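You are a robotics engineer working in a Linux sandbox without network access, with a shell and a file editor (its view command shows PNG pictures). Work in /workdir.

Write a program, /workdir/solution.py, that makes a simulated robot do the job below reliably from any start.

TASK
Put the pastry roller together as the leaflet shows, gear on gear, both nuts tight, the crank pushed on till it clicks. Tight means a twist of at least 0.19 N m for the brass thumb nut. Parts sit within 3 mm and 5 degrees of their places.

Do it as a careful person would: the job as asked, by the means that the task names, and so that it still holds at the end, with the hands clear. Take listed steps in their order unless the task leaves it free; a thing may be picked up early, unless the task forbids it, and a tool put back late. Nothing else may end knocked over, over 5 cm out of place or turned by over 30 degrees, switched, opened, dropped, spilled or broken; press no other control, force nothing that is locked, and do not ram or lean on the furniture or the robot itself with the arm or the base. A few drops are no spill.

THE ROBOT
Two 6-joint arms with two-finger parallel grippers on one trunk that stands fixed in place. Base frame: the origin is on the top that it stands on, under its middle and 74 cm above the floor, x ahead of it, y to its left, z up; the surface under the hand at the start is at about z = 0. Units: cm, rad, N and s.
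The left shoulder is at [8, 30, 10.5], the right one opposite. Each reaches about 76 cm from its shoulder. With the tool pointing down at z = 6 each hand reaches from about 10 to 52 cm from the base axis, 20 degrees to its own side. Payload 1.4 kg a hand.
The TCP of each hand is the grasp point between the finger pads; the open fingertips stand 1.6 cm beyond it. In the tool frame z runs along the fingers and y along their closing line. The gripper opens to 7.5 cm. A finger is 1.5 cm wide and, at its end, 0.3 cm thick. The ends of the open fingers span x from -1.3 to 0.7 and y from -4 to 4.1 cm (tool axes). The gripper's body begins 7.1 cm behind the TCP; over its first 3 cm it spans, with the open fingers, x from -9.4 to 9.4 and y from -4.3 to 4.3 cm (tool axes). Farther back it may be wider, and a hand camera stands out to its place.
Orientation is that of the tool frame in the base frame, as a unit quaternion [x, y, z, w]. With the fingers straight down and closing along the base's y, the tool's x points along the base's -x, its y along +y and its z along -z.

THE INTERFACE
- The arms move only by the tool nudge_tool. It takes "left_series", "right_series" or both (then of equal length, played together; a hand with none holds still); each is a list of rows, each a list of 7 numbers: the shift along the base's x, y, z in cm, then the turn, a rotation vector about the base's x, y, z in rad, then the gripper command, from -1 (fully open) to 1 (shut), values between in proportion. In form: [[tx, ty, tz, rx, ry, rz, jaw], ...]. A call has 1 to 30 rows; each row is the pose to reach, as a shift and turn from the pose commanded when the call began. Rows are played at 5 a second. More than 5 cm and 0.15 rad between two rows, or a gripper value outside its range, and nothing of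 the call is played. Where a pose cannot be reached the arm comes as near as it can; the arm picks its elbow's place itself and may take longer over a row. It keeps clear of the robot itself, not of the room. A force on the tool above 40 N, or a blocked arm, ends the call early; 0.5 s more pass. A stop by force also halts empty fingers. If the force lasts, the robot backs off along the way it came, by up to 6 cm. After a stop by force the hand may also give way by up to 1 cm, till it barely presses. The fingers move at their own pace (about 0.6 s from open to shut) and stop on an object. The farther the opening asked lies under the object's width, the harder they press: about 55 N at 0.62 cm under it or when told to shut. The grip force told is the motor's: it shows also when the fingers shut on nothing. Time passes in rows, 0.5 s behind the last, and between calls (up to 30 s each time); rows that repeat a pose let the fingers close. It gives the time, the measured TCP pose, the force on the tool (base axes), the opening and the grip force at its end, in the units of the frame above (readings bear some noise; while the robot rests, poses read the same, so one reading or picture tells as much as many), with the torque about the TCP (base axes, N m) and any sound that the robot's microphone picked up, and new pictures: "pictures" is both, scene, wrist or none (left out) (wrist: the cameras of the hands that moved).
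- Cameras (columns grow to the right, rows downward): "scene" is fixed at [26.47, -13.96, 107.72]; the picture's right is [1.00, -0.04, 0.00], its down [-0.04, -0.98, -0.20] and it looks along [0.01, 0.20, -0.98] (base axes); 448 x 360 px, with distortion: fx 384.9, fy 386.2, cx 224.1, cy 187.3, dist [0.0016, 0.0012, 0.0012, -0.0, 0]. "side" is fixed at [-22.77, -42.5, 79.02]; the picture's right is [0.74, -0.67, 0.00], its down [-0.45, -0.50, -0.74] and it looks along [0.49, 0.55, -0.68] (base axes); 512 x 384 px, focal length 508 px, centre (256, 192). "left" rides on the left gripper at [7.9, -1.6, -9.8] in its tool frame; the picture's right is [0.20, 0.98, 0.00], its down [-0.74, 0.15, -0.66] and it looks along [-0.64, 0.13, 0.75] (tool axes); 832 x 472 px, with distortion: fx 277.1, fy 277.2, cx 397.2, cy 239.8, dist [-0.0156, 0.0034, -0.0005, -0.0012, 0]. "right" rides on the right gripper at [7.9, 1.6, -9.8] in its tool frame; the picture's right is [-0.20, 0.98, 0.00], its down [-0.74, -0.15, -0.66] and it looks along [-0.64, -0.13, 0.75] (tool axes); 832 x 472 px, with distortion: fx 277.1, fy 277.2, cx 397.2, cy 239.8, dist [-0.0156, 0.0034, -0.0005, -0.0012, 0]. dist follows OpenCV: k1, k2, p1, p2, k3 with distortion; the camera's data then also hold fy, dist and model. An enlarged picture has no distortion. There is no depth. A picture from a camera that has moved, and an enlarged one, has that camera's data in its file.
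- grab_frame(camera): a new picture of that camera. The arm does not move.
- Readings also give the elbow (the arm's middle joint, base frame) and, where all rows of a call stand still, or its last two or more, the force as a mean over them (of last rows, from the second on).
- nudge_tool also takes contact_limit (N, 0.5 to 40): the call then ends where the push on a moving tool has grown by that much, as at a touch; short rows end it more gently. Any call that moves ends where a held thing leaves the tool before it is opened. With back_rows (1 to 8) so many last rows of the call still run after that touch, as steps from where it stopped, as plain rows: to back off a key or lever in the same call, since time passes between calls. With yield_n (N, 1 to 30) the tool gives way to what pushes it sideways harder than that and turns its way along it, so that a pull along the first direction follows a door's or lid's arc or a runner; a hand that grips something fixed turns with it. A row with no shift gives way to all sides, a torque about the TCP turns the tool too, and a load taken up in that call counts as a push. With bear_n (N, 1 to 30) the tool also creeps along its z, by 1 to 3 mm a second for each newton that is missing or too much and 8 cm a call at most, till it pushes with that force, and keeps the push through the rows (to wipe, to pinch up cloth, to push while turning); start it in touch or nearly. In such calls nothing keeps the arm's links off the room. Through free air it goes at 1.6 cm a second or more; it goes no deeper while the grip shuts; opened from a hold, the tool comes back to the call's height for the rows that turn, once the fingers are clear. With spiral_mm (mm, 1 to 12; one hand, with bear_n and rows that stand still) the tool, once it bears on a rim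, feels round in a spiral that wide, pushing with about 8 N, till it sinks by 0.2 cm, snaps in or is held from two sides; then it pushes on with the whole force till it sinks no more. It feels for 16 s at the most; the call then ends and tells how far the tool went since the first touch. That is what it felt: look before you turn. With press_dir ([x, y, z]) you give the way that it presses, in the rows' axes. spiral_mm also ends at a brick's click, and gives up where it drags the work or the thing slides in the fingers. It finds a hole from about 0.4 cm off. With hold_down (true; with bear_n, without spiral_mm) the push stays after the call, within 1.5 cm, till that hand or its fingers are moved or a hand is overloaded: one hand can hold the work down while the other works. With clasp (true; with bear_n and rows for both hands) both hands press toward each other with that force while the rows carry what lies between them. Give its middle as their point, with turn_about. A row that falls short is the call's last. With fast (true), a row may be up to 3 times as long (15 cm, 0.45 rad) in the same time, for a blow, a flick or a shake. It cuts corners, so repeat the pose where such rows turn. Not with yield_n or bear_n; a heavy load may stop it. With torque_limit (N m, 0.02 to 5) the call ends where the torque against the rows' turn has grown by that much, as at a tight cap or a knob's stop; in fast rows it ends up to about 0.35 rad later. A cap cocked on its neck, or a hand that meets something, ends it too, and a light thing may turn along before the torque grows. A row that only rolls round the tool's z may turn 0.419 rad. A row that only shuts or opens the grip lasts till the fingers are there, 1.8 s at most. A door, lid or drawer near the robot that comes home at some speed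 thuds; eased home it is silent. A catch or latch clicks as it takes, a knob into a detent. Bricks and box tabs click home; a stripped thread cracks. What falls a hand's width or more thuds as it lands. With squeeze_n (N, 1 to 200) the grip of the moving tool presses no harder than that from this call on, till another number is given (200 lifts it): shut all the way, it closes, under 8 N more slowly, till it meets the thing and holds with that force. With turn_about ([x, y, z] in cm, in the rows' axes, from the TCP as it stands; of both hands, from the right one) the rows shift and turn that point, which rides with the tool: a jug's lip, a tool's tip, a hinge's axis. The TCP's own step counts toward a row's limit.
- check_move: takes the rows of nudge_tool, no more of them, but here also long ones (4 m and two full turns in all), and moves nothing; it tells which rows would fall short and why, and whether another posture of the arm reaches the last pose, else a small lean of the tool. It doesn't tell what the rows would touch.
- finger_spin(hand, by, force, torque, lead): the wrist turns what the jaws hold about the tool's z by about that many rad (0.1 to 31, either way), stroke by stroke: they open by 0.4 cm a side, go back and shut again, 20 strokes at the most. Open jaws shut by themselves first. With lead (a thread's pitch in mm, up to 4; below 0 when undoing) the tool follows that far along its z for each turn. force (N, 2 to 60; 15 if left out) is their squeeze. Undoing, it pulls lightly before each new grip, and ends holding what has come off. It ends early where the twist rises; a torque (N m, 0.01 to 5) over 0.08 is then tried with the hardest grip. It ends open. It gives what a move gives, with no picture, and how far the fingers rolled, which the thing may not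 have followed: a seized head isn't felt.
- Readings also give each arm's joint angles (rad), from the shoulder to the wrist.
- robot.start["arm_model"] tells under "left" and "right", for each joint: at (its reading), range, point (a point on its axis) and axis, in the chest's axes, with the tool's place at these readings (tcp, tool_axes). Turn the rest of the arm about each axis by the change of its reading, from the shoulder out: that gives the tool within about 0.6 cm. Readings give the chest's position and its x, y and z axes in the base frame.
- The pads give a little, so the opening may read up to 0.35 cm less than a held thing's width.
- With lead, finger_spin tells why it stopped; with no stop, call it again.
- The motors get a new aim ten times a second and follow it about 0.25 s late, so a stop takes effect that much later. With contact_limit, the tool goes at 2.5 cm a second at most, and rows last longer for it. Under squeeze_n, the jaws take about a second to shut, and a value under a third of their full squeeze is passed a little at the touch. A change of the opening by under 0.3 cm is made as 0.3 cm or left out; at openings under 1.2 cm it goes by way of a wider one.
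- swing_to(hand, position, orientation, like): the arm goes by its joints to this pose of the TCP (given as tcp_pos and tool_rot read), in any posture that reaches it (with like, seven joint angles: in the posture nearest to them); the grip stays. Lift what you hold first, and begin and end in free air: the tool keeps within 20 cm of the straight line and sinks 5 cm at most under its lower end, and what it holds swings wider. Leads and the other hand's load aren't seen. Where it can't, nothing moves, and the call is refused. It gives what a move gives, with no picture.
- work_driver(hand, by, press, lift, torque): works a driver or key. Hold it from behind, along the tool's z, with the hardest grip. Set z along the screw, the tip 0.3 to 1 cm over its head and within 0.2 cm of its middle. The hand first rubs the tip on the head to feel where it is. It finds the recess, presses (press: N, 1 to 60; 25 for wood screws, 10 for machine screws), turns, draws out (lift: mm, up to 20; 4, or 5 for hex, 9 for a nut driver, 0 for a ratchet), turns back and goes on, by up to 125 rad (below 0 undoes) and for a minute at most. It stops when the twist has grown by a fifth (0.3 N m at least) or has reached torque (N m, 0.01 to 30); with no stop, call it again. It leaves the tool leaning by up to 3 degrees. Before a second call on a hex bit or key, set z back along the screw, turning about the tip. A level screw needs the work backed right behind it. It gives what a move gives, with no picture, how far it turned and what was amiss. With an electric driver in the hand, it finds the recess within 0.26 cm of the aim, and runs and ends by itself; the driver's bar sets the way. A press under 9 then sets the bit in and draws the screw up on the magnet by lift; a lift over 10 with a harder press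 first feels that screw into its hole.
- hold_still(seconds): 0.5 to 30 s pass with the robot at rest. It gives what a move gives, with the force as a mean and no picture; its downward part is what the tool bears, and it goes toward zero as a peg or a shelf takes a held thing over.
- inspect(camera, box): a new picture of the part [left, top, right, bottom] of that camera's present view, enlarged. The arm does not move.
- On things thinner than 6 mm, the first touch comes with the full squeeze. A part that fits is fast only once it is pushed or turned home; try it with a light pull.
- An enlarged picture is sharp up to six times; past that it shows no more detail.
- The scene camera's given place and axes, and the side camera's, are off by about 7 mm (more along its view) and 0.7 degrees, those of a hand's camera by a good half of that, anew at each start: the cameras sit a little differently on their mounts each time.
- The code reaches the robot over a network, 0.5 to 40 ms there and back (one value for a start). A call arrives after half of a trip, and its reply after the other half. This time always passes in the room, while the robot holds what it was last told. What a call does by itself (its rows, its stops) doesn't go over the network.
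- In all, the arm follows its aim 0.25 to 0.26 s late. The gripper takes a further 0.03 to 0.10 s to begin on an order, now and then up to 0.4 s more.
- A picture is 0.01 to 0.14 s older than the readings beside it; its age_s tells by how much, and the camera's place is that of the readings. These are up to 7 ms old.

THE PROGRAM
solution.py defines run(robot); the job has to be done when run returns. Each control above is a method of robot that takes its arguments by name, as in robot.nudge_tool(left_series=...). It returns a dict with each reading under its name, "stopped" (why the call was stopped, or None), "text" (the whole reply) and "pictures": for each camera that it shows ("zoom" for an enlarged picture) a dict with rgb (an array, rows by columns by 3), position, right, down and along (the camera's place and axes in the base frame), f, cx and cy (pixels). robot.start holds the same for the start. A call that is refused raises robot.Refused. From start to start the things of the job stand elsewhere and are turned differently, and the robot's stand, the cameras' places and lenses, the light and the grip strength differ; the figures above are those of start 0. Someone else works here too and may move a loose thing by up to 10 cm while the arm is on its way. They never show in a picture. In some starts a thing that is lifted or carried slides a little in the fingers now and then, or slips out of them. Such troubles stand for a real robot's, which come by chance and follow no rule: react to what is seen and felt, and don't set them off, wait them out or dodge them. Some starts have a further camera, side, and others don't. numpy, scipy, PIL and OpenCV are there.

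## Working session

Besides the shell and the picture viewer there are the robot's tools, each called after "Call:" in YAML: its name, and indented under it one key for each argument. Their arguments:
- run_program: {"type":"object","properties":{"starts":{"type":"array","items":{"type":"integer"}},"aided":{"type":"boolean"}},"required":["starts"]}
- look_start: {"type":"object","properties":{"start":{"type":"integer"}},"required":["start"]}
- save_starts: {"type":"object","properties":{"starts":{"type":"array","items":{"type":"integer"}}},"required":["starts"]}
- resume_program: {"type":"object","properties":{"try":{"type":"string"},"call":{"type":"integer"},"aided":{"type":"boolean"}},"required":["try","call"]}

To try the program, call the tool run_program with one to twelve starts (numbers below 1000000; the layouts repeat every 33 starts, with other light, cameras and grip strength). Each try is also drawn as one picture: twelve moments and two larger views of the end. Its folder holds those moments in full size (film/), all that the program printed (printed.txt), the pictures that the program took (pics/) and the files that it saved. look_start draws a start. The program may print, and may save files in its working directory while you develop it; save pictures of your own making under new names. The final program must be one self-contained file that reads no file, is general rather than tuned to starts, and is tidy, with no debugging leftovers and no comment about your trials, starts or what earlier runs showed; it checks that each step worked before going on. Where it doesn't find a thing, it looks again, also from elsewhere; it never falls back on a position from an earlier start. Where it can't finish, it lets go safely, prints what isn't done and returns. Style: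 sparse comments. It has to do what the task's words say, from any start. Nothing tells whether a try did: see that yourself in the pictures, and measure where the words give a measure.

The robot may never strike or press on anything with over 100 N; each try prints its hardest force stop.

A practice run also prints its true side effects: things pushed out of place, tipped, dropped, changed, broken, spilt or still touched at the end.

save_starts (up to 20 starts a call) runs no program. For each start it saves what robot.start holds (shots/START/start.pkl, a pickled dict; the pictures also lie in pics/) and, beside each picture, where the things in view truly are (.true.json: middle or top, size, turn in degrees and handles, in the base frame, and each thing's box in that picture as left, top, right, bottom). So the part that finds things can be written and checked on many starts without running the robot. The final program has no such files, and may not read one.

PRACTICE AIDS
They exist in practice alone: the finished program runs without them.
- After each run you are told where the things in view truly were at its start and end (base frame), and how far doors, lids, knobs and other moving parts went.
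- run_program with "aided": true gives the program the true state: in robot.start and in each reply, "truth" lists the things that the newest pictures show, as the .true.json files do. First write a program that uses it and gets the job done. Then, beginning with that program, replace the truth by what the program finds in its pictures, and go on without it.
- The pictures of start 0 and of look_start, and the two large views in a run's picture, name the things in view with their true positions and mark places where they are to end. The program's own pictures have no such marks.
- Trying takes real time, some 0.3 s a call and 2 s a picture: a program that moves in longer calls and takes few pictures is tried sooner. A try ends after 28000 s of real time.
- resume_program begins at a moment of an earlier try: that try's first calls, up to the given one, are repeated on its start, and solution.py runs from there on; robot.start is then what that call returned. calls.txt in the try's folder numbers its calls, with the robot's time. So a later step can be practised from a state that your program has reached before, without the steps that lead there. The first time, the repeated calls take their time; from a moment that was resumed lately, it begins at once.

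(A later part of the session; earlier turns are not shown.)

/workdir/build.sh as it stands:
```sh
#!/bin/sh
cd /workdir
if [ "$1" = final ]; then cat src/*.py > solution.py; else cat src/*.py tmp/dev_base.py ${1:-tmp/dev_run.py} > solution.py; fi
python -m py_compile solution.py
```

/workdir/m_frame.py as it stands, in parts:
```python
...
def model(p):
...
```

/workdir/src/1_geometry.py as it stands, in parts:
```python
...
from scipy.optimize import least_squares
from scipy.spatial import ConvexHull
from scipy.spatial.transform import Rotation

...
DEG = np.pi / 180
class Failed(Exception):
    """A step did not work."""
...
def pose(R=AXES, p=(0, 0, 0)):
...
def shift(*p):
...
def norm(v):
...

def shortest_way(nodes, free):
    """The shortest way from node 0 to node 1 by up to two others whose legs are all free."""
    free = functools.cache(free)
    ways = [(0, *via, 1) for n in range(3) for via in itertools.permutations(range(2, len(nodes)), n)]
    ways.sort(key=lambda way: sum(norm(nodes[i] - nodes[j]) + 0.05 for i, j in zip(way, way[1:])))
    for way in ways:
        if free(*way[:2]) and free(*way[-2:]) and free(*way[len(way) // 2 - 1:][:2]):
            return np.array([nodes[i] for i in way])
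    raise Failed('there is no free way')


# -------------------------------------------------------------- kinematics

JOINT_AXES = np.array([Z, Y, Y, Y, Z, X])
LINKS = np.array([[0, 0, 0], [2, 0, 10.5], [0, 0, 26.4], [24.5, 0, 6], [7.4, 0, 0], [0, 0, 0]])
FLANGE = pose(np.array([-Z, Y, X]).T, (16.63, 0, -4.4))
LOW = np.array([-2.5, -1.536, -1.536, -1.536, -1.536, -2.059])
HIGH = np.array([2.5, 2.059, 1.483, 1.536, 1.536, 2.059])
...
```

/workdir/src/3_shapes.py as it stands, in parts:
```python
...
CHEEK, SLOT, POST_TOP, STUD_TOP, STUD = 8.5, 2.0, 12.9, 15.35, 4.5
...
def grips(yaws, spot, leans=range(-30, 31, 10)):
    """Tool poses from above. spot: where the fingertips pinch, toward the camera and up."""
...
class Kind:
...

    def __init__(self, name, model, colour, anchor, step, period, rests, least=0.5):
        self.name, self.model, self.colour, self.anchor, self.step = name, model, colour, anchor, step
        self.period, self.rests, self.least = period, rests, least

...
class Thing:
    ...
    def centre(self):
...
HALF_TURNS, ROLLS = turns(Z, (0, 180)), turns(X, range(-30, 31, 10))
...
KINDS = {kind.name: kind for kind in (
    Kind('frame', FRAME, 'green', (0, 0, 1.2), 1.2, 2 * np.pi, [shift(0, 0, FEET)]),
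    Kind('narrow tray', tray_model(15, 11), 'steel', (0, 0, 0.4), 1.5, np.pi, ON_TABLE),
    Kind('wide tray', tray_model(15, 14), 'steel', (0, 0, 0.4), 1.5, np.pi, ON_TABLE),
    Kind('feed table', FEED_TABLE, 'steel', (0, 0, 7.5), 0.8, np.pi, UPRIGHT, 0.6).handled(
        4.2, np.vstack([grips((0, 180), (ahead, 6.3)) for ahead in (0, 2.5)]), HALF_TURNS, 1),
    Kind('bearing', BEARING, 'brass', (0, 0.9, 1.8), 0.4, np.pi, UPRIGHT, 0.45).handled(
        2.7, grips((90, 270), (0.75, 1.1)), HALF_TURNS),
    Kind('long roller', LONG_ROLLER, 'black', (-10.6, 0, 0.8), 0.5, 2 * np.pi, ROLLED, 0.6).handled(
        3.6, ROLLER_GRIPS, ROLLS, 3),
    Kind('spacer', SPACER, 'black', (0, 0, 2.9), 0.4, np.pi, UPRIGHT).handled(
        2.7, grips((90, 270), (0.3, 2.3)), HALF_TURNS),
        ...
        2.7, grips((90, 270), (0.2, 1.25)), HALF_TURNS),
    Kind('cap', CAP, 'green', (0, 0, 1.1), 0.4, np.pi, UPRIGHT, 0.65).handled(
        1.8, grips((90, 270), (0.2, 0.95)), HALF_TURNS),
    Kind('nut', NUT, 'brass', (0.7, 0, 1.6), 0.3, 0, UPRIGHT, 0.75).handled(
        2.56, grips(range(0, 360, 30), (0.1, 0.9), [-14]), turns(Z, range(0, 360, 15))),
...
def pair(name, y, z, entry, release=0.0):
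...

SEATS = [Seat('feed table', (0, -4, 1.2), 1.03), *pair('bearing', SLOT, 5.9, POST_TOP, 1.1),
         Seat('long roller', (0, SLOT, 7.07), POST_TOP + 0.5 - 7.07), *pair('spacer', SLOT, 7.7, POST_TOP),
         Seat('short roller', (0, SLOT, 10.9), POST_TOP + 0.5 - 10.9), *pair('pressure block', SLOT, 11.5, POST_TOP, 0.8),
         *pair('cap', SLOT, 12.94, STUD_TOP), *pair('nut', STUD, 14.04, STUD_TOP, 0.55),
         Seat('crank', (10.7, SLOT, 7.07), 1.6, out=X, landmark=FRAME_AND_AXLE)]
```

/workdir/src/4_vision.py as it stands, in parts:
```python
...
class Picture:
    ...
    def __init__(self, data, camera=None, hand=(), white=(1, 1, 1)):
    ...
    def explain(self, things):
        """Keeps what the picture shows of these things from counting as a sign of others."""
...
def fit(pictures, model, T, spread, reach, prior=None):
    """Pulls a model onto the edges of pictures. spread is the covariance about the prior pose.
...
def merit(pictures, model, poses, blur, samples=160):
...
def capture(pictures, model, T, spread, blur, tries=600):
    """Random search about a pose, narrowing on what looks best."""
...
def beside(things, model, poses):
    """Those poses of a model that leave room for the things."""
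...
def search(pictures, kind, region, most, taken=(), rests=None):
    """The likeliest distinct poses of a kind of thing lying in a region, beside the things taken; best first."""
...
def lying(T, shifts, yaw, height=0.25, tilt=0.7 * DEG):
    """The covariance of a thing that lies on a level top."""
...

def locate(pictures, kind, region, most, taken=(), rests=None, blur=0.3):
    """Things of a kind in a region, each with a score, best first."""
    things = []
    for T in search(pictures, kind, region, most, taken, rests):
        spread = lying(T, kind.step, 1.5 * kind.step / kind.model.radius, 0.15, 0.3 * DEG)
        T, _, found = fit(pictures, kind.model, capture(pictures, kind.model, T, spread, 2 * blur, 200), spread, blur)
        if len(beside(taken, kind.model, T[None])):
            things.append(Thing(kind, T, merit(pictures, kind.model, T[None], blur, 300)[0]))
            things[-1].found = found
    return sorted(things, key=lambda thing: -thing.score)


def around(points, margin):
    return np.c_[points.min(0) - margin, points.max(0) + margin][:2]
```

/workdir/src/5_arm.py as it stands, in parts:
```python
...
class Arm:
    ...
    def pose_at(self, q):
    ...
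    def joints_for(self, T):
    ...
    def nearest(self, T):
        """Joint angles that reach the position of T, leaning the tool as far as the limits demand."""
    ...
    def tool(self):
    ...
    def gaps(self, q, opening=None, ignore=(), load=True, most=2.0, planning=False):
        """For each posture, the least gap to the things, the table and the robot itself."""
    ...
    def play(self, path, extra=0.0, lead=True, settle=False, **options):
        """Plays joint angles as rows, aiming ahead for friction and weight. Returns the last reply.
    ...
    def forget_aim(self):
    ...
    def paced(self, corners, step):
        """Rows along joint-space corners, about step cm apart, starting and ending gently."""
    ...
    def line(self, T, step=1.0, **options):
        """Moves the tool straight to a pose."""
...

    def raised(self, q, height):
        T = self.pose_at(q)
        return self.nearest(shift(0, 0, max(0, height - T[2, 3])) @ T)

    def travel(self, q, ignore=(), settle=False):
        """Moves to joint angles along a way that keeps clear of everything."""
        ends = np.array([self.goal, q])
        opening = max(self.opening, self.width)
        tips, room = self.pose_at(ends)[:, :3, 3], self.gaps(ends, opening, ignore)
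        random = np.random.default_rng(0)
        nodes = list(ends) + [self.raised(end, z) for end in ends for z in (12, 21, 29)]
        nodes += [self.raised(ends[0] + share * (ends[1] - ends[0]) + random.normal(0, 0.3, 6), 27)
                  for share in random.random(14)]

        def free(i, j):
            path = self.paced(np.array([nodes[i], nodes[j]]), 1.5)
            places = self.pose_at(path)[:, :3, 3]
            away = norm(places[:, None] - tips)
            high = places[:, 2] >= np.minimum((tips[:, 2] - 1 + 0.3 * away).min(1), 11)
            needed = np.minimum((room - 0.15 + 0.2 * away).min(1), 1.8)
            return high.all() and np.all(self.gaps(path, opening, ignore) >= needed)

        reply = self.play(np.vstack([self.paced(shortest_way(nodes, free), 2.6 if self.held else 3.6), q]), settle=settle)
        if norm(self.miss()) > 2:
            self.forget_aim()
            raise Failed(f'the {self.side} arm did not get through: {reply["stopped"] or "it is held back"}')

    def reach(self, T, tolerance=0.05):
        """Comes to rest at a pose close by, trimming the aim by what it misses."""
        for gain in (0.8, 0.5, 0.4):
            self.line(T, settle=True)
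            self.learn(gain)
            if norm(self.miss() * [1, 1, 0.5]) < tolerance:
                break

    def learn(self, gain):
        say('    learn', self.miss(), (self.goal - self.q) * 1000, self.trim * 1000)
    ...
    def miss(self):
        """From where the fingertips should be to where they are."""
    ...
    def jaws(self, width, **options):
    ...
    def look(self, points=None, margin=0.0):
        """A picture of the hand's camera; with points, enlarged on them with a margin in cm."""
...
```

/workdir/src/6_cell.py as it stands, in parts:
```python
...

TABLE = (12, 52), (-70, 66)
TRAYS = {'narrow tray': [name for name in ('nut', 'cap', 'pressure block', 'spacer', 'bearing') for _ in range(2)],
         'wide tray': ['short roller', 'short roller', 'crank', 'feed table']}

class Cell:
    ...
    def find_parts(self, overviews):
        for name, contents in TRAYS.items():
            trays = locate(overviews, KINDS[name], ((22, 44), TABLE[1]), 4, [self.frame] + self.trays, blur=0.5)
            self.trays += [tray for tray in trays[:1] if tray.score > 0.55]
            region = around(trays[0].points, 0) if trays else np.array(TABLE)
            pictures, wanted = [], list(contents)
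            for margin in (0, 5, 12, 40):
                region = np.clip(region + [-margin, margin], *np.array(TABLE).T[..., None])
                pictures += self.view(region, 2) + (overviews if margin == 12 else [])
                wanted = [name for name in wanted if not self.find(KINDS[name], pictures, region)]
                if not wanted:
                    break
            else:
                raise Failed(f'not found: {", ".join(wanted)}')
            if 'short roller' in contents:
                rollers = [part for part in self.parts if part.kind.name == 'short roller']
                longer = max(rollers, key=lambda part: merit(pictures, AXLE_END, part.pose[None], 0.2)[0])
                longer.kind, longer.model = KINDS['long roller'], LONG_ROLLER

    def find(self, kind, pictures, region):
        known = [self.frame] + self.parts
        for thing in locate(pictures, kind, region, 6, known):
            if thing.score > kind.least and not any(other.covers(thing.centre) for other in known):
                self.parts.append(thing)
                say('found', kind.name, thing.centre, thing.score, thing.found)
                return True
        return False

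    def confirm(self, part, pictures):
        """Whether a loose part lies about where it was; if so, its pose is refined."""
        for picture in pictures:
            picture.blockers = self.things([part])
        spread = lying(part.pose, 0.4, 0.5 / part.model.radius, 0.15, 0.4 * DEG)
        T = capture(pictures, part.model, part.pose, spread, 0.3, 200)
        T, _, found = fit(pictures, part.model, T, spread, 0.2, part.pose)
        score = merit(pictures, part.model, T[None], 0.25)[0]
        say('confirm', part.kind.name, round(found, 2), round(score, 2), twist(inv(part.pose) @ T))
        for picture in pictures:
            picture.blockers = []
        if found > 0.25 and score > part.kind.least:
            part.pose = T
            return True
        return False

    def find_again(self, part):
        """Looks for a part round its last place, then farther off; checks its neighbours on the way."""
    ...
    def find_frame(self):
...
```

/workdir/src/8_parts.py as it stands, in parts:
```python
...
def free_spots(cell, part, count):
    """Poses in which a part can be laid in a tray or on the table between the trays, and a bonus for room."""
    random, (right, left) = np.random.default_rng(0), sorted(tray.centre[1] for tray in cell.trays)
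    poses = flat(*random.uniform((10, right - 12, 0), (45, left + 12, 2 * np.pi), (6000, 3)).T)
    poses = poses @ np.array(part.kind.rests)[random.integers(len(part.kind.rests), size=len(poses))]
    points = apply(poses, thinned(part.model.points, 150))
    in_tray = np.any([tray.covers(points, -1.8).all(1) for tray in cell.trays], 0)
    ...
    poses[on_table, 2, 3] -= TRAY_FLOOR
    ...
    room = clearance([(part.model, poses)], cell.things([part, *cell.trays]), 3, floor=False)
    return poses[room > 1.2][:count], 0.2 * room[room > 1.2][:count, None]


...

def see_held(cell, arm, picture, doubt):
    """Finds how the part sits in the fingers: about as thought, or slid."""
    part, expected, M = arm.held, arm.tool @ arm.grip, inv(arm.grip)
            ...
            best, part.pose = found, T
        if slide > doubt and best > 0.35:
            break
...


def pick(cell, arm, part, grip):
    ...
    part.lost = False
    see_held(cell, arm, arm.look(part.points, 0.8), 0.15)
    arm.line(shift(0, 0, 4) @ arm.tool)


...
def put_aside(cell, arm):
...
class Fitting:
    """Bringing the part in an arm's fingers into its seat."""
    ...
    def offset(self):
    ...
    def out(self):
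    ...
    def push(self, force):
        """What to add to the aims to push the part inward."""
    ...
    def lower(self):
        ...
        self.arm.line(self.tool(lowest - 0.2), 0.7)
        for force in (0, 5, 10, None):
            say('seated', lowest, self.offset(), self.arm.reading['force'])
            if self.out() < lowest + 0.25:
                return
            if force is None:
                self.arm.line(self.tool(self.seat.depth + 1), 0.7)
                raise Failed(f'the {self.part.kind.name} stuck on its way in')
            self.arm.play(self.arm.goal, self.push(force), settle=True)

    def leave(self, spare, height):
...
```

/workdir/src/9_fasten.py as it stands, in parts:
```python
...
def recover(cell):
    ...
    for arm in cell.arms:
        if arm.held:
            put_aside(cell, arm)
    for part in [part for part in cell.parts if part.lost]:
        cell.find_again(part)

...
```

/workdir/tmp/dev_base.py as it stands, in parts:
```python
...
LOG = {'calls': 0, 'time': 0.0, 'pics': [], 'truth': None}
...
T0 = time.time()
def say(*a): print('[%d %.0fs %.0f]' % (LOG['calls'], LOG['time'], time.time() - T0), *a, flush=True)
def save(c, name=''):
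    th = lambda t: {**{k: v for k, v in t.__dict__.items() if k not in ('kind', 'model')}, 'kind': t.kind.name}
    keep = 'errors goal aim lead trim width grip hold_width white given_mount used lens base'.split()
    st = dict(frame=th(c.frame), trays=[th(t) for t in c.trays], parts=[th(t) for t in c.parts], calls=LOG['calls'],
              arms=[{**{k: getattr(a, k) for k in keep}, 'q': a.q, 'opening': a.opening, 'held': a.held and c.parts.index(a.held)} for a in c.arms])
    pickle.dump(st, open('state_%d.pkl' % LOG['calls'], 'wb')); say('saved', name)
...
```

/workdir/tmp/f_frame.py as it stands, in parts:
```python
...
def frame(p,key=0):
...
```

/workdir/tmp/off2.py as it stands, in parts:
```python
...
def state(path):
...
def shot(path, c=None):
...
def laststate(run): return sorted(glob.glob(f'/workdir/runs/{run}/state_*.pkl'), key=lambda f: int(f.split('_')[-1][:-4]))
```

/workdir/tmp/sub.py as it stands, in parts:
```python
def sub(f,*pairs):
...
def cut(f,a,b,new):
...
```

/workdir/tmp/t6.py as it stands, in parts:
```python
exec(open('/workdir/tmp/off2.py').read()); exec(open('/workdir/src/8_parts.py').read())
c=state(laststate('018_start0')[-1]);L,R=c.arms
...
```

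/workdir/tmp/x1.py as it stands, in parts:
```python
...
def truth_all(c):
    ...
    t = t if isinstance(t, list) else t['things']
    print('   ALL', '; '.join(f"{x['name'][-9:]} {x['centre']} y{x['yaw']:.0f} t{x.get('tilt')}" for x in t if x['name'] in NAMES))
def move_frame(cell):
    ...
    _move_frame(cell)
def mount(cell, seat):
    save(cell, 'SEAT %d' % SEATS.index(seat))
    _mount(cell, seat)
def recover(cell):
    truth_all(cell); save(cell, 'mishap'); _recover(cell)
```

```bash
cd /workdir && python - <<'EOF'
exec(open('tmp/sub.py').read())
sub('src/1_geometry.py','from scipy.spatial import ConvexHull\n','from scipy.sparse.csgraph import dijkstra\nfrom scipy.spatial import ConvexHull\n')
cut('src/1_geometry.py','def shortest_way','# -------------------------------------------------------------- kinematics','''def shortest_way(nodes, free):
    """The shortest way from node 0 to node 1 whose legs are all free, or None."""
    lengths, free = norm(nodes[:, None] - nodes) ** 1.2 + 0.3, functools.cache(free)
    for _ in range(600):
        onward, way = dijkstra(lengths, indices=1, return_predecessors=True)[1], [0]
        if onward[0] < 0:
            break
        while way[-1] != 1:
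            way.append(onward[way[-1]])
        blocked = next((leg for leg in sorted(zip(way, way[1:]), key=min) if not free(*sorted(leg))), None)
        if blocked is None:
            return nodes[way]
        lengths[blocked] = lengths[blocked[::-1]] = np.inf
    return None


''')
cut('src/5_arm.py','    def raised(self','    def reach(self','''    def raised(self, q, height):
        T = self.pose_at(q)
        T[..., 2, 3] = np.maximum(T[..., 2, 3], height)
        return self.nearest(T)

    def way_to(self, q, ignore=()):
        """The corners of a way to joint angles that keeps clear of everything."""
        ends, opening = np.array([self.goal, q]), max(self.opening, self.width)
        tips, room = self.pose_at(ends)[:, :3, 3], self.gaps(ends, opening, ignore)

        def allowed(postures):
            places = self.pose_at(postures)[:, :3, 3]
            away = norm(places[:, None] - tips)
            high = places[:, 2] >= np.minimum((tips[:, 2] - 1 + 0.3 * away).min(1), 11)
            needed = np.minimum((room - 0.15 + 0.2 * away).min(1), 1.8)
            return high & (self.gaps(postures, opening, ignore) >= needed)

        random, above = np.random.default_rng(0), self.raised(np.repeat(ends, 3, 0), [12, 21, 29] * 2)
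        for count, lowest in ((14, 27), (60, 12), (200, 12)):
            others = ends[0] + random.uniform(-0.2, 1.2, (count, 1)) * (ends[1] - ends[0])
            others = self.raised(others + random.normal(0, 0.3, (count, 6)), random.uniform(lowest, 28, count))
            nodes = np.vstack([above, others])
            nodes = np.vstack([ends, nodes[allowed(nodes)]])
            way = shortest_way(nodes, lambda i, j: allowed(self.paced(nodes[[i, j]], 1.5)).all())
            if way is not None:
                return way
        raise Failed('there is no free way')

    def travel(self, q, ignore=(), settle=False):
        rows = self.paced(self.way_to(q, ignore), 2.6 if self.held else 3.6)
        reply = self.play(np.vstack([rows, q]), settle=settle)
        if norm(self.miss()) > 2:
            self.forget_aim()
            raise Failed(f'the {self.side} arm did not get through: {reply["stopped"] or "it is held back"}')

''')
# scores
cut('src/4_vision.py','def locate(','def around(','''def locate(pictures, kind, region, most, taken=(), rests=None, blur=0.3):
    """Things of a kind in a region, each with a score, best first."""
    things = []
    for picture in pictures:
        picture.explain([thing for thing in taken if thing.model.radius < 15])
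    for start in search(pictures, kind, region, most, taken, rests):
        spread = lying(start, kind.step, 1.5 * kind.step / kind.model.radius, 0.15, 0.3 * DEG)
        T = capture(pictures, kind.model, start, spread, 2 * blur, 200)
        T, _, found = fit(pictures, kind.model, T, spread, blur)
        score = found + merit(pictures, kind.model, T[None], blur, 300)[0]
        if len(beside(taken, kind.model, T[None])):
            things.append(Thing(kind, T, score - 0.3 * max(0, abs(T[2, 3] - start[2, 3]) - 0.5)))
    return sorted(things, key=lambda thing: -thing.score)


''')
sub('src/3_shapes.py',"def __init__(self, name, model, colour, anchor, step, period, rests, least=0.5):","def __init__(self, name, model, colour, anchor, step, period, rests):",
"self.period, self.rests, self.least = period, rests, least","self.period, self.rests = period, rests",
"UPRIGHT, 0.6).handled","UPRIGHT).handled","UPRIGHT, 0.45).handled","UPRIGHT).handled","ROLLED, 0.6).handled","ROLLED).handled","UPRIGHT, 0.65).handled","UPRIGHT).handled","UPRIGHT, 0.75).handled","UPRIGHT).handled",
"*pair('bearing', SLOT, 5.9, POST_TOP, 1.1)","*pair('bearing', SLOT, 5.9, POST_TOP, 1.8)")
sub('src/6_cell.py',"TABLE = (12, 52), (-70, 66)\n","TABLE = (12, 52), (-70, 66)\nLIKELY = 0.85  # the least score of a thing that is there\n",
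"if thing.score > kind.least and","if thing.score > LIKELY and","say('found', kind.name, thing.centre, thing.score, thing.found)","say('found', kind.name, thing.centre, round(thing.score, 2))",
"if tray.score > 0.55]","if tray.score > 0.65]",
"""            region = around(trays[0].points, 0) if trays""","""            say('tray', [(t.centre, round(t.score, 2)) for t in trays[:2]])
            region = around(trays[0].points, 0) if trays""",
"""            picture.blockers = self.things([part])
        spread = lying(part.pose, 0.4,""","""            picture.blockers = self.things([part])
            picture.explain([other for other in self.parts if other is not part])
        spread = lying(part.pose, 0.4,""",
"if found > 0.25 and score > part.kind.least:","if found > 0.22 and found + score > LIKELY:")
sub('src/8_parts.py',
'''def see_held(cell, arm, picture, doubt):
    """Finds how the part sits in the fingers: about as thought, or slid."""''','''def see_held(cell, arm, picture, doubt, lifted=True):
    """Finds how the part sits in the fingers: about as thought, or slid."""''',
"        if slide > doubt and best > 0.35:","        if (slide > doubt or not lifted) and best > 0.35:",
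"see_held(cell, arm, arm.look(part.points, 0.8), 0.15)","see_held(cell, arm, arm.look(part.points, 0.8), 0.15, lifted=False)",
"    return poses[room > 1.2][:count], 0.2 * room[room > 1.2][:count, None]","    bonus = 0.2 * room - 0.15 * np.maximum(0, 20 - norm(poses[:, :2, 3]))\n    return poses[room > 1.2][:count], bonus[room > 1.2][:count, None]",
'''        for force in (0, 5, 10, None):
            say('seated', lowest, self.offset(), self.arm.reading['force'])
            if self.out() < lowest + 0.25:
                return
            if force is None:
                self.arm.line(self.tool(self.seat.depth + 1), 0.7)
                raise Failed(f'the {self.part.kind.name} stuck on its way in')
            self.arm.play(self.arm.goal, self.push(force), settle=True)
''','''        for force in (0, 5, 10):
            say('seated', lowest, self.offset(), self.arm.reading['force'])
            if self.out() > lowest + 0.25:
                self.arm.play(self.arm.goal, self.push(force), settle=True)
        if self.out() > lowest + 0.25 + 0.5 * self.seat.release:
            self.arm.line(self.tool(self.seat.depth + 1), 0.7)
            raise Failed(f'the {self.part.kind.name} stuck on its way in')
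''')
cut('src/9_fasten.py','def recover(cell):','def mount(','''def withdraw(arm):
    """Takes a hand straight up, out of whatever it was doing."""
    arm.trim = np.zeros(6)
    arm.forget_aim()
    if not arm.held and arm.opening < 2:
        arm.jaws(2)
    if arm.tool[2, 3] < 20:
        arm.line(shift(0, 0, min(10, 21 - arm.tool[2, 3])) @ arm.tool, 1.5)


def recover(cell):
    """Frees the hands after a mishap and finds out anew where things are."""
    for arm in cell.arms:
        withdraw(arm)
    cell.find_frame()
    for arm in cell.arms:
        if arm.held:
            put_aside(cell, arm)
    for part in [part for part in cell.parts if part.lost]:
        cell.find_again(part)


''')
sub('src/9_fasten.py',"        try:\n            if arm.held:\n","        try:\n            withdraw(arm)\n            if arm.held:\n")
sub('tmp/dev_base.py',"def say(*a): print('[%d %.0fs %.0f]' % (LOG['calls'], LOG['time'], time.time() - T0), *a, flush=True)",
"def say(*a):\n    with open('log.txt', 'a') as f: print('[%d %.0fs %.0f]' % (LOG['calls'], LOG['time'], time.time() - T0), *a, file=f)\n_print = print\ndef print(*a, **k):\n    _print(*a, **k)\n    if 'file' not in k: say('PRINT', *a)")
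sub('tmp/x1.py',"    print('   ALL',","    say('   ALL',")
EOF
cat > tmp/e1.py <<'EOF'
exec(open('/workdir/tmp/off2.py').read())
c=state('runs/027_start1/state_157.pkl')
arm=c.arms[1];seat=SEATS[0]
f=Fitting(c,arm,seat,HALF_TURNS[1])
T=f.tool(seat.depth+seat.wait);q=arm.nearest(T)
t0=time.time();w=arm.way_to(q);print(time.time()-t0,w,arm.pose_at(w)[:,:3,3])
c=state('runs/027_start22/state_135.pkl')
arm=c.arms[0]
for q in (arm.parked,arm.nearest(shift(0,0,4)@c.parts[8].pose@c.parts[8].kind.grips[3]),arm.nearest(c.frame.pose@SEATS[1].pose@shift(0,0,10)@c.parts[8].kind.grips[3])):
    t0=time.time();w=arm.way_to(q);print(time.time()-t0,arm.pose_at(w)[:,:3,3]);arm.goal=q
for s in (3,12,4,7,13):
    run=f'028_start{s}';f=laststate(run)[0];c=state(f);c.trays=[]
    P=[shot(x,c) for x in sorted(glob.glob(f'runs/{run}/shots/*.pkl'))];P=[p for p in P if p.size[0]==832 and p.size[1]==472][:6]
    for name in TRAYS:
        t=locate(P, KINDS[name], ((22, 44), TABLE[1]), 4, [c.frame] + c.trays, blur=0.5);c.trays+=t[:1];print(s,len(P),[(x.centre[:2].round(),round(x.score,2)) for x in t])
EOF
OMP_NUM_THREADS=1 python tmp/e1.py; (OMP_NUM_THREADS=1 python tmp/t9.py 0 1.5 > tmp/o0.txt 2>&1 & OMP_NUM_THREADS=1 python tmp/t9.py 1 1.5 > tmp/o1.txt 2>&1; wait); cat tmp/o0.txt tmp/o1.txt
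```

```text
0.8731935024261475 [[ 0.335  0.392 -0.197  1.319 -0.144  1.163]
 [ 0.387 -0.057  0.027  1.496 -0.154  1.134]
 [ 1.025  0.206  0.044  1.17  -0.069  0.674]] [[ 40.038 -16.139  11.41 ]
 [ 28.831 -19.018  19.029]
 [ 21.275  -1.081  11.334]]
0.02521061897277832 [[18.623 50.611 26.724]
 [18.623 50.611 26.724]]
0.025305747985839844 [[18.623 50.611 26.724]
 [23.274 43.471  6.279]]
0 [29.  9.] 42 26 r l l l l ll l l ll l l l172 l172 r  0 5
2 [31.  8.] 51 0 r l l r l ll l l ll l l l168 l168 r  0 4
4 [26.  9.] 20 27 r l l l l ll l l ll l l l164 l168 r  0 5
6 [36. 23.] 67 8 l l l l l l l l l l l l171 l168 rl  0 3
8 [28. 13.] 52 10 r l l l l ll l l ll l l l172 l171 r  0 4
10 [22.  6.] 19 11 r l l r l ll l l ll l l l163 l167 r  0 4
12 [ 30. -18.] 102 8 r r r r r r r r lr r r r160 r167 r  0 3
14 [26.  8.] 34 19 r l l l l ll l l ll l l l168 l172 r  1 4
16 [30. 10.] 44 6 r l l l l ll l l ll l l l172 l168 r  0 4
18 [ 33. -18.] 126 4 r r r r r r r r r r r r168 r167 r  0 1
20 [ 23. -14.] -28 7 r r r r r r r r r r r r167 r164 r  0 1
22 [24. 10.] 53 7 r l l rl l ll l l ll l l l171 l164 r  0 6
24 [29.  9.] 62 22 r l l rl l ll l l ll l l l164 l171 r  0 7
26 [31. 11.] 68 0 r l l rl l ll l l ll l l l164 l167 rl  0 8
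28 [30.  9.] 56 29 r l l rl l ll l l ll l l l168 l172 r  0 7
30 [29.  9.] 62 10 r l l rr l ll l l ll l l l171 l167 r  0 6
32 [29.  9.] 38 5 r l l rl l ll l l ll l l l171 l168 r  0 6
1 [20.  6.] 21 17 r l l r l ll r l ll l l l168 l168 r  0 4
3 [21.  4.] 54 17 r l l r l ll r l ll l l l167 l168 r  0 5
5 [ 27. -22.] -55 3 r r r r r r r r r r lr r168 r164 r  0 2
7 [ 32. -20.] 119 7 r r r r r r r r r r lr r172 r168 r  0 3
9 [28. 10.] 74 15 r l l r l ll r l ll l l l164 l164 rl  0 7
11 [22.  5.] 20 18 r l l l l ll r l ll l l l167 l171 r  0 4
13 [27.  9.] 17 11 r l l l l ll l l ll l l l160 l168 r  0 4
15 [ 27. -21.] -48 3 r r r r r r r r r r lr r167 r164 r  0 3
17 [26.  9.] 39 11 r l l l l ll r l ll l l l168 l172 r  0 4
19 [27. 12.] 45 14 r l l l l ll l l ll l l l168 l172 r  0 4
21 [27. 10.] 56 20 r l l l l ll l l ll l l l168 l167 r  0 5
23 [28.  8.] 49 7 r l l l l ll l l ll l l l168 l168 r  0 4
25 [20.  5.] 21 23 r l l r l ll l l ll l l l168 l172 r  0 5
27 [ 24. -18.] -60 3 r r r r r r r r r r r r167 r168 r  0 1
29 [ 24. -20.] -58 4 r r r r r r r r r r lr r172 r171 r  0 3
31 [28. 12.] 66 6 r l l rl l ll rr l ll l l l171 l163 rl  0 10Traceback (most recent call last):
  File "/workdir/tmp/e1.py", line 10, in <module>
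    t0=time.time();w=arm.way_to(q);print(time.time()-t0,arm.pose_at(w)[:,:3,3]);arm.goal=q
                     ~~~~~~~~~~^^^
  File "/workdir/src/5_arm.py", line 184, in way_to
    raise Failed('there is no free way')
Failed: there is no free way
```

```bash
cd /workdir && cat > tmp/e1.py <<'EOF'
exec(open('/workdir/tmp/off2.py').read())
c=state('runs/027_start22/state_135.pkl')
arm=c.arms[0]
arm.goal=arm.nearest(shift(0,0,4)@c.parts[8].pose@c.parts[8].kind.grips[3])
for tw in HALF_TURNS:
    T=c.frame.pose@SEATS[1].pose@shift(0,0,10)@tw@c.parts[8].kind.grips[3];q=arm.nearest(T)
    print(q,arm.joints_for(T),arm.gaps(np.array([arm.goal,q])),arm.pose_at(q)[:3],arm.width)
    t0=time.time()
    try: w=arm.way_to(q);print(arm.pose_at(w)[:,:3,3])
    except Failed: print('fail')
    print(time.time()-t0)
for s in (3,12,4,7,13):
    run=f'028_start{s}';f=laststate(run)[0];c=state(f);c.trays=[]
    P=[shot(x,c) for x in sorted(glob.glob(f'runs/{run}/shots/*.pkl'))];P=[p for p in P if p.size[0]==832 and p.size[1]==472][:6]
    for name in TRAYS:
        t=locate(P, KINDS[name], ((22, 44), TABLE[1]), 4, [c.frame] + c.trays, blur=0.5);c.trays+=t[:1];print(s,len(P),[(x.centre[:2].round(),round(float(x.score),2)) for x in t])
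EOF
OMP_NUM_THREADS=1 python tmp/e1.py
```

```text
[-1.154  0.093 -0.082  1.496 -0.003  1.961] [-1.096  0.055 -0.043  1.537 -0.004  2.618] [ 1.277 -3.576] [[ 0.999  0.05   0.021 22.087]
 [ 0.05  -0.998 -0.038  2.639]
 [ 0.019  0.039 -0.999 18.22 ]] 7.5
fail
15.84548830986023
[-0.988  0.222 -0.246  1.479 -0.004 -0.416] [-0.988  0.317 -0.358  1.592 -0.004 -0.416] [ 1.277 -3.407] [[-0.85   0.524  0.055 20.806]
 [ 0.519  0.851 -0.08   3.421]
 [-0.089 -0.04  -0.995 18.216]] 7.5
fail
10.203479290008545
3 6 [(array([32., 37.]), 1.38), (array([32., 37.]), 1.38), (array([32., 37.]), 1.38), (array([32., 37.]), 1.35)]
3 6 [(array([ 31., -22.]), 1.19), (array([ 31., -22.]), 1.18), (array([ 31., -21.]), 1.17), (array([ 30., -21.]), 0.9)]
12 6 [(array([33.,  7.]), 1.27), (array([33.,  7.]), 1.27), (array([ 40., -48.]), 0.89), (array([34., 51.]), 0.8)]
12 6 [(array([ 33., -47.]), 1.2), (array([ 33., -47.]), 1.2), (array([ 33., -47.]), 1.19), (array([ 32., -48.]), 0.9)]
4 6 [(array([34., 36.]), 1.3), (array([34., 36.]), 1.3), (array([34., 36.]), 1.3), (array([34., 36.]), 1.28)]
4 6 [(array([ 32., -20.]), 1.21), (array([ 31., -20.]), 1.16), (array([ 31., -19.]), 0.96), (array([ 31., -19.]), 0.91)]
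7 6 [(array([33.,  6.]), 1.22), (array([29., 28.]), 1.06), (array([29., 28.]), 1.0), (array([37., 28.]), 0.9)]
7 6 [(array([ 28., -49.]), 1.21), (array([ 28., -49.]), 1.13), (array([ 28., -49.]), 1.12), (array([ 27., -51.]), 1.04)]
13 6 [(array([34., 36.]), 1.43), (array([34., 36.]), 1.43), (array([34., 36.]), 1.4)]
13 6 [(array([ 30., -21.]), 1.15), (array([ 30., -21.]), 1.13), (array([ 30., -20.]), 0.95), (array([ 24., -20.]), 0.93)]
```

```bash
cd /workdir && sed -i 's/if tray.score > 0.65\]/if tray.score > LIKELY]/' src/6_cell.py && ./build.sh tmp/x1.py
```

```text
(no output)
```

Call:
run_program:
  starts: [1,5,22,6,12,3]
  aided: true

```text
start 1: the program ran to its end; ended at 1831 s after 782 calls; force stops 0; side effects: none; picture: runs/029_start1/film.png
truly, at the start (base frame, cm): dough roller frame middle [36.3, 10.4, 7.8], turned -46.0 degrees; brass bearing middle [23.3, 44.5, 1.3], turned -91.0 degrees; brass bearing middle [30.1, 44.3, 1.3], turned -91.0 degrees; spacer block middle [23.2, 38.1, 2.3], turned -91.0 degrees; spacer block middle [30.0, 37.9, 2.3], turned -91.0 degrees; pressure block middle [23.0, 31.7, 1.1], turned -91.0 degrees; pressure block middle [29.8, 31.5, 1.1], turned -91.0 degrees; long-axle roller middle [31.6, -21.5, 2.3], turned 179.0 degrees; short-axle roller middle [24.6, -20.4, 2.3], turned -179.0 degrees; feed table middle [42.0, -18.2, 4.2], turned -48.0 degrees; cheek cap middle [40.8, 44.2, 1.0], turned -91.0 degrees; cheek cap middle [40.7, 38.5, 1.0], turned -91.0 degrees; crank middle [41.4, -28.9, 1.5], turned 1.0 degrees; brass thumb nut middle [37.0, 31.7, 1.2], turned -91.0 degrees; brass thumb nut middle [43.5, 31.6, 1.2], turned -91.0 degrees; grey tray middle [33.7, 37.8, 0.6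], turned -91.0 degrees
truly, at the end (base frame, cm): dough roller frame middle [22.4, 3.3, 7.8], turned 20.0 degrees; brass bearing middle [13.7, 2.3, 7.1], turned -160.0 degrees; brass bearing middle [29.7, 8.1, 7.1], turned -160.0 degrees; spacer block middle [29.7, 8.1, 9.9], turned 20.0 degrees; spacer block middle [13.7, 2.3, 9.9], turned -160.0 degrees; pressure block middle [29.8, 8.1, 12.5], turned 20.0 degrees; pressure block middle [13.7, 2.2, 12.5], turned -160.0 degrees; long-axle roller middle [22.3, 5.4, 7.4], turned 110.0 degrees; short-axle roller middle [21.0, 5.0, 11.2], turned 110.0 degrees; feed table middle [23.8, -0.5, 5.3], turned 20.0 degrees; cheek cap middle [29.7, 8.0, 13.8], turned -160.0 degrees; cheek cap middle [13.7, 2.3, 13.8], turned -160.0 degrees; crank middle [41.3, -28.9, 1.5], turned 1.0 degrees; brass thumb nut middle [12.9, 4.6, 15.1], turned -173.0 degrees; brass thumb nut middle [27.9, 40.4, 1.2], turned -107.0 degrees; yellow t-shirt middle [21.2, -50.0, 2.2], its own corners (two of the hem, then the upper outer ends) [[16.1, -52.3, 0.3], [21.6, -49.4, 0.2], [24.4, -56.2, 0.1], [16.8, -38.5, 0.2]], the middle of its top edge [25.7, -46.5, 0.2], 22% lying open
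Mishap: the nut did not go in.
Mishap: the nut did not go in.
Mishap: the nut did not go in.
Mishap: the nut did not go in.
Mishap: the nut did not go in.
Mishap: the nut did not go in.
Stopped: the nut could not be mounted. Not done: nut, crank.

start 5: the program ran to its end; ended at 1449 s after 588 calls; force stops 0; side effects: none; picture: runs/029_start5/film.png
truly, at the start (base frame, cm): dough roller frame middle [27.8, -20.5, 7.8], turned -38.0 degrees; brass bearing middle [23.8, 14.4, 1.3], turned -92.0 degrees; brass bearing middle [30.6, 14.1, 1.3], turned -92.0 degrees; spacer block middle [23.5, 8.0, 2.3], turned -92.0 degrees; spacer block middle [30.3, 7.7, 2.3], turned -92.0 degrees; pressure block middle [23.2, 1.6, 1.1], turned -92.0 degrees; pressure block middle [30.0, 1.4, 1.1], turned -92.0 degrees; long-axle roller middle [31.4, -52.0, 2.3], turned -176.0 degrees; short-axle roller middle [24.3, -51.3, 2.3], turned -177.0 degrees; feed table middle [41.5, -45.9, 4.2], turned -86.0 degrees; cheek cap middle [41.3, 13.9, 1.0], turned -92.0 degrees; cheek cap middle [41.0, 8.1, 1.0], turned -92.0 degrees; crank middle [41.6, -58.9, 1.5], turned 4.0 degrees; brass thumb nut middle [37.2, 1.4, 1.2], turned -92.0 degrees; brass thumb nut middle [43.7, 1.2, 1.2], turned -92.0 degrees; roller leaflet middle [60.2, -19.4, 13.3], turned -90.0 degrees
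truly, at the end (base frame, cm): dough roller frame middle [26.4, -23.2, 7.8], turned -55.0 degrees; brass bearing middle [23.1, -15.1, 7.1], turned -54.0 degrees; brass bearing middle [33.0, -29.0, 7.1], turned -54.0 degrees; spacer block middle [33.0, -29.0, 9.9], turned -54.0 degrees; spacer block middle [23.1, -15.1, 9.9], turned -55.0 degrees; pressure block middle [33.0, -29.0, 12.5], turned -53.0 degrees; pressure block middle [23.1, -15.1, 12.5], turned -54.0 degrees; long-axle roller middle [28.4, -22.5, 7.4], turned -145.0 degrees; short-axle roller middle [27.8, -21.7, 11.2], turned 35.0 degrees; feed table middle [23.2, -25.6, 5.3], turned -55.0 degrees; cheek cap middle [32.9, -29.0, 13.8], turned -54.0 degrees; cheek cap middle [23.1, -15.1, 13.8], turned -55.0 degrees; crank middle [36.3, -33.6, 5.2], turned -147.0 degrees; brass thumb nut middle [25.2, -13.7, 15.1], turned 176.0 degrees; brass thumb nut middle [35.0, -27.6, 15.1], turned -132.0 degrees; cream tray middle [33.4, -51.9, 0.6], turned -86.0 degrees
Mishap: the bearing sits badly in the fingers.
Mishap: the bearing stuck on its way in.
Mishap: the nut did not go in.
The pastry roller is put together.

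start 22: the program ran to its end; ended at 1488 s after 591 calls; force stops 0; side effects: none; picture: runs/029_start22/film.png
truly, at the start (base frame, cm): dough roller frame middle [29.4, 7.3, 7.8], turned 100.0 degrees; brass bearing middle [23.1, 43.3, 1.3], turned -87.0 degrees; brass bearing middle [29.9, 43.6, 1.3], turned -87.0 degrees; spacer block middle [23.4, 36.9, 2.3], turned -87.0 degrees; spacer block middle [30.2, 37.2, 2.3], turned -87.0 degrees; pressure block middle [23.8, 30.5, 1.1], turned -87.0 degrees; pressure block middle [30.6, 30.8, 1.1], turned -87.0 degrees; long-axle roller middle [31.3, -19.9, 2.3], turned 180.0 degrees; short-axle roller middle [24.3, -18.7, 2.3], turned -179.0 degrees; feed table middle [40.8, -11.3, 4.2], turned 162.0 degrees; cheek cap middle [40.6, 44.4, 1.0], turned -87.0 degrees; cheek cap middle [40.9, 38.6, 1.0], turned -87.0 degrees; crank middle [41.0, -27.4, 1.5], turned 0.0 degrees; brass thumb nut middle [37.7, 31.6, 1.2], turned -87.0 degrees; brass thumb nut middle [44.2, 31.9, 1.2], turned -87.0 degrees; grey tray middle [33.9, 37.4, 0.6], turned -87.0 degrees
truly, at the end (base frame, cm): dough roller frame middle [28.5, 9.8, 7.8], turned 58.0 degrees; brass bearing middle [31.2, 18.0, 7.1], turned -122.0 degrees; brass bearing middle [22.3, 3.5, 7.1], turned -122.0 degrees; spacer block middle [31.2, 18.1, 9.9], turned 59.0 degrees; spacer block middle [22.3, 3.6, 9.9], turned -122.0 degrees; pressure block middle [31.2, 18.1, 12.5], turned 59.0 degrees; pressure block middle [22.3, 3.6, 12.5], turned -121.0 degrees; long-axle roller middle [27.1, 11.5, 7.4], turned 148.0 degrees; short-axle roller middle [26.5, 10.5, 11.2], turned -32.0 degrees; feed table middle [31.9, 7.8,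 5.3], turned -122.0 degrees; cheek cap middle [31.1, 18.0, 13.8], turned -121.0 degrees; cheek cap middle [22.3, 3.6, 13.8], turned -122.0 degrees; crank middle [34.3, 23.0, 5.2], turned -32.0 degrees; brass thumb nut middle [20.2, 4.9, 15.1], turned 102.0 degrees; brass thumb nut middle [29.1, 19.4, 15.1], turned 116.0 degrees; yellow t-shirt middle [21.2, -50.0, 2.2], its own corners (two of the hem, then the upper outer ends) [[16.1, -52.3, 0.3], [21.6, -49.4, 0.2], [24.4, -56.2, 0.1], [16.8, -38.5, 0.2]], the middle of its top edge [25.7, -46.5, 0.2], 22% lying open
Mishap: the right arm did not get through: it is held back.
Mishap: the right arm did not get through: it is held back.
Mishap: there is no free way.
Mishap: the left arm did not get through: it is held back.
Mishap: there is no free way.
The pastry roller is put together.

start 6: the program crashed; ended at 1305 s after 520 calls; force stops 0; side effects: none; picture: runs/029_start6/film.png
truly, at the start (base frame, cm): dough roller frame middle [35.9, 18.8, 7.8], turned 19.0 degrees; brass bearing middle [24.0, 53.4, 1.3], turned -90.0 degrees; brass bearing middle [30.8, 53.4, 1.3], turned -90.0 degrees; spacer block middle [24.0, 47.0, 2.3], turned -90.0 degrees; spacer block middle [30.8, 47.0, 2.3], turned -90.0 degrees; pressure block middle [24.0, 40.6, 1.1], turned -90.0 degrees; pressure block middle [30.8, 40.6, 1.1], turned -90.0 degrees; long-axle roller middle [30.9, -11.9, 2.3], turned -176.0 degrees; short-axle roller middle [23.8, -11.2, 2.3], turned -175.0 degrees; feed table middle [42.4, -3.3, 4.2], turned -104.0 degrees; cheek cap middle [41.5, 53.6, 1.0], turned -90.0 degrees; cheek cap middle [41.5, 47.8, 1.0], turned -90.0 degrees; crank middle [41.1, -18.6, 1.5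], turned 4.0 degrees; brass thumb nut middle [38.0, 41.0, 1.2], turned -90.0 degrees; brass thumb nut middle [44.5, 41.0, 1.2], turned -90.0 degrees; cream tray middle [32.9, -11.7, 0.6], turned -86.0 degrees
truly, at the end (base frame, cm): dough roller frame middle [31.6, 19.9, 7.8], turned 60.0 degrees; brass bearing middle [25.7, 13.5, 7.1], turned -119.0 degrees; brass bearing middle [34.1, 28.3, 7.1], turned -119.0 degrees; spacer block middle [25.6, 13.4, 9.9], turned -120.0 degrees; spacer block middle [34.0, 28.2, 9.9], turned -120.0 degrees; pressure block middle [25.7, 13.4, 12.5], turned -120.0 degrees; pressure block middle [34.1, 28.3, 12.5], turned -121.0 degrees; long-axle roller middle [30.3, 21.5, 7.4], turned -29.0 degrees; short-axle roller middle [29.6, 20.3, 11.2], turned -29.0 degrees; feed table middle [35.1, 18.0, 5.3], turned -120.0 degrees; cheek cap middle [25.6, 13.5, 13.8], turned -119.0 degrees; cheek cap middle [34.1, 28.3, 13.8], turned -121.0 degrees; crank middle [41.1, -18.6, 1.5], turned 4.0 degrees; brass thumb nut middle [23.5, 14.7, 15.1], turned -112.0 degrees; brass thumb nut middle [36.2, 32.2, 1.0], turned -171.0 degrees; yellow t-shirt middle [21.2, -40.0, 2.2], its own corners (two of the hem, then the upper outer ends) [[16.1, -42.3, 0.3], [21.6, -39.4, 0.2], [24.4, -46.2, 0.1], [16.8, -28.5, 0.2]], the middle of its top edge [25.7, -36.5, 0.2], 22% lying open
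Mishap: the nut slipped from the fingers.
Mishap: the nut is not where it was.
Mishap: the nut did not get tight.
Traceback (most recent call last):
  File "solution.py", line 1833, in run
    mount(cell, left[0])
    ~~~~~^^^^^^^^^^^^^^^
  File "solution.py", line 1916, in mount
    _mount(cell, seat)
    ~~~~~~^^^^^^^^^^^^
  File "solution.py", line 1821, in mount
    return finish(fetch(cell, seat))
                  ~~~~~^^^^^^^^^^^^
  File "solution.py", line 1558, in fetch
    part, arm, grip, twin, spot = plan(cell, seat)
                                  ~~~~^^^^^^^^^^^^
  File "solution.py", line 1466, in plan
    taking = np.vstack([lying_ease(cell, part, part.pose[None]) for part in parts])
ValueError: need at least one array to concatenate

start 12: the program ran to its end; ended at 485 s after 164 calls; force stops 0; side effects: none; picture: runs/029_start12/film.png
truly, at the start (base frame, cm): dough roller frame middle [29.8, -17.5, 7.8], turned 161.0 degrees; brass bearing middle [22.8, 11.8, 1.3], turned -86.0 degrees; brass bearing middle [29.6, 12.3, 1.3], turned -86.0 degrees; spacer block middle [23.3, 5.5, 2.3], turned -86.0 degrees; spacer block middle [30.0, 5.9, 2.3], turned -86.0 degrees; pressure block middle [23.7, -0.9, 1.1], turned -86.0 degrees; pressure block middle [30.5, -0.5, 1.1], turned -86.0 degrees; long-axle roller middle [30.6, -48.1, 2.3], turned 178.0 degrees; short-axle roller middle [23.6, -46.9, 2.3], turned -179.0 degrees; feed table middle [39.8, -44.7, 4.2], turned -3.0 degrees; cheek cap middle [40.3, 13.2, 1.0], turned -86.0 degrees; cheek cap middle [40.7, 7.4, 1.0], turned -86.0 degrees; crank middle [40.4, -55.5, 1.5], turned 0.0 degrees; brass thumb nut middle [37.6, 0.4, 1.2], turned -86.0 degrees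; brass thumb nut middle [44.1, 0.8, 1.2], turned -86.0 degrees; yellow t-shirt middle [21.2, -80.0, 2.2], its own corners (two of the hem, then the upper outer ends) [[16.1, -82.3, 0.3], [21.6, -79.4, 0.2], [24.4, -86.2, 0.1], [16.8, -68.5, 0.2]], the middle of its top edge [25.7, -76.5, 0.2], 22% lying open
truly, at the end (base frame, cm): dough roller frame middle [36.1, -17.5, 8.2], turned 126.0 degrees; brass bearing middle [22.8, 11.8, 1.3], turned -86.0 degrees; brass bearing middle [29.6, 12.3, 1.3], turned -86.0 degrees; spacer block middle [23.3, 5.5, 2.3], turned -86.0 degrees; spacer block middle [30.0, 5.9, 2.3], turned -86.0 degrees; pressure block middle [23.7, -0.9, 1.1], turned -86.0 degrees; pressure block middle [30.5, -0.5, 1.1], turned -86.0 degrees; long-axle roller middle [30.6, -48.1, 2.3], turned 178.0 degrees; short-axle roller middle [23.6, -46.9, 2.3], turned -179.0 degrees; feed table middle [39.8, -44.7, 4.2], turned -3.0 degrees; cheek cap middle [40.3, 13.2, 1.0], turned -86.0 degrees; cheek cap middle [40.7, 7.4, 1.0], turned -86.0 degrees; crank middle [40.4, -55.5, 1.5], turned 0.0 degrees; brass thumb nut middle [37.6, 0.4, 1.2], turned -86.0 degrees; brass thumb nut middle [44.1, 0.8, 1.2], turned -86.0 degrees; cream tray middle [32.6, -48.1, 0.6], turned -90.0 degrees
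Stopped: the frame could not be brought within reach. Not done: feed table, bearing, bearing, long roller, spacer, spacer, short roller, pressure block, pressure block, cap, cap, nut, nut, crank.

start 3: the program ran to its end; ended at 1788 s after 728 calls; force stops 0; side effects: none; picture: runs/029_start3/film.png
truly, at the start (base frame, cm): dough roller frame middle [32.0, 10.5, 7.8], turned 144.0 degrees; brass bearing middle [24.0, 43.4, 1.3], turned -90.0 degrees; brass bearing middle [30.8, 43.4, 1.3], turned -90.0 degrees; spacer block middle [24.0, 37.0, 2.3], turned -90.0 degrees; spacer block middle [30.8, 37.0, 2.3], turned -90.0 degrees; pressure block middle [24.0, 30.6, 1.1], turned -90.0 degrees; pressure block middle [30.8, 30.6, 1.1], turned -90.0 degrees; long-axle roller middle [30.4, -21.8, 2.3], turned -173.0 degrees; short-axle roller middle [23.4, -21.5, 2.3], turned -173.0 degrees; feed table middle [40.2, -15.0, 4.2], turned -83.0 degrees; cheek cap middle [41.5, 43.6, 1.0], turned -90.0 degrees; cheek cap middle [41.5, 37.8, 1.0], turned -90.0 degrees; crank middle [41.0, -28.0, 1.5], turned 7.0 degrees; brass thumb nut middle [38.0, 31.0, 1.2], turned -90.0 degrees; brass thumb nut middle [44.5, 31.0, 1.2], turned -90.0 degrees; grey tray middle [34.5, 37.0, 0.6], turned -90.0 degrees
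truly, at the end (base frame, cm): dough roller frame middle [29.1, 7.4, 7.8], turned 58.0 degrees; brass bearing middle [31.8, 15.7, 7.1], turned -121.0 degrees; brass bearing middle [22.9, 1.2, 7.1], turned -121.0 degrees; spacer block middle [31.8, 15.7, 9.9], turned 59.0 degrees; spacer block middle [22.9, 1.2, 9.9], turned -122.0 degrees; pressure block middle [31.8, 15.7, 12.5], turned -121.0 degrees; pressure block middle [23.0, 1.2, 12.5], turned -121.0 degrees; long-axle roller middle [27.7, 8.9, 7.4], turned -31.0 degrees; short-axle roller middle [27.1, 7.9, 11.2], turned 148.0 degrees; feed table middle [32.5, 5.3, 5.3], turned -122.0 degrees; cheek cap middle [31.8, 15.7, 13.8], turned -123.0 degrees; cheek cap middle [22.9, 1.2, 13.8], turned -121.0 degrees; crank middle [34.8, 20.5, 5.2], turned 149.0 degrees; brass thumb nut middle [20.8, 2.5, 15.1], turned -161.0 degrees; brass thumb nut middle [29.7, 17.0, 15.1], turned 175.0 degrees; yellow t-shirt middle [21.2, -50.0, 2.2], its own corners (two of the hem, then the upper outer ends) [[16.1, -52.3, 0.3], [21.6, -49.4, 0.2], [24.4, -56.2, 0.1], [16.8, -38.5, 0.2]], the middle of its top edge [25.7, -46.5, 0.2], 22% lying open
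Mishap: the pressure block is not where it was.
Mishap: the frame is not where it was.
Mishap: the nut did not go in.
Mishap: there is no free way.
Mishap: there is no free way.
Mishap: there is no free way.
The pastry roller is put together.
```

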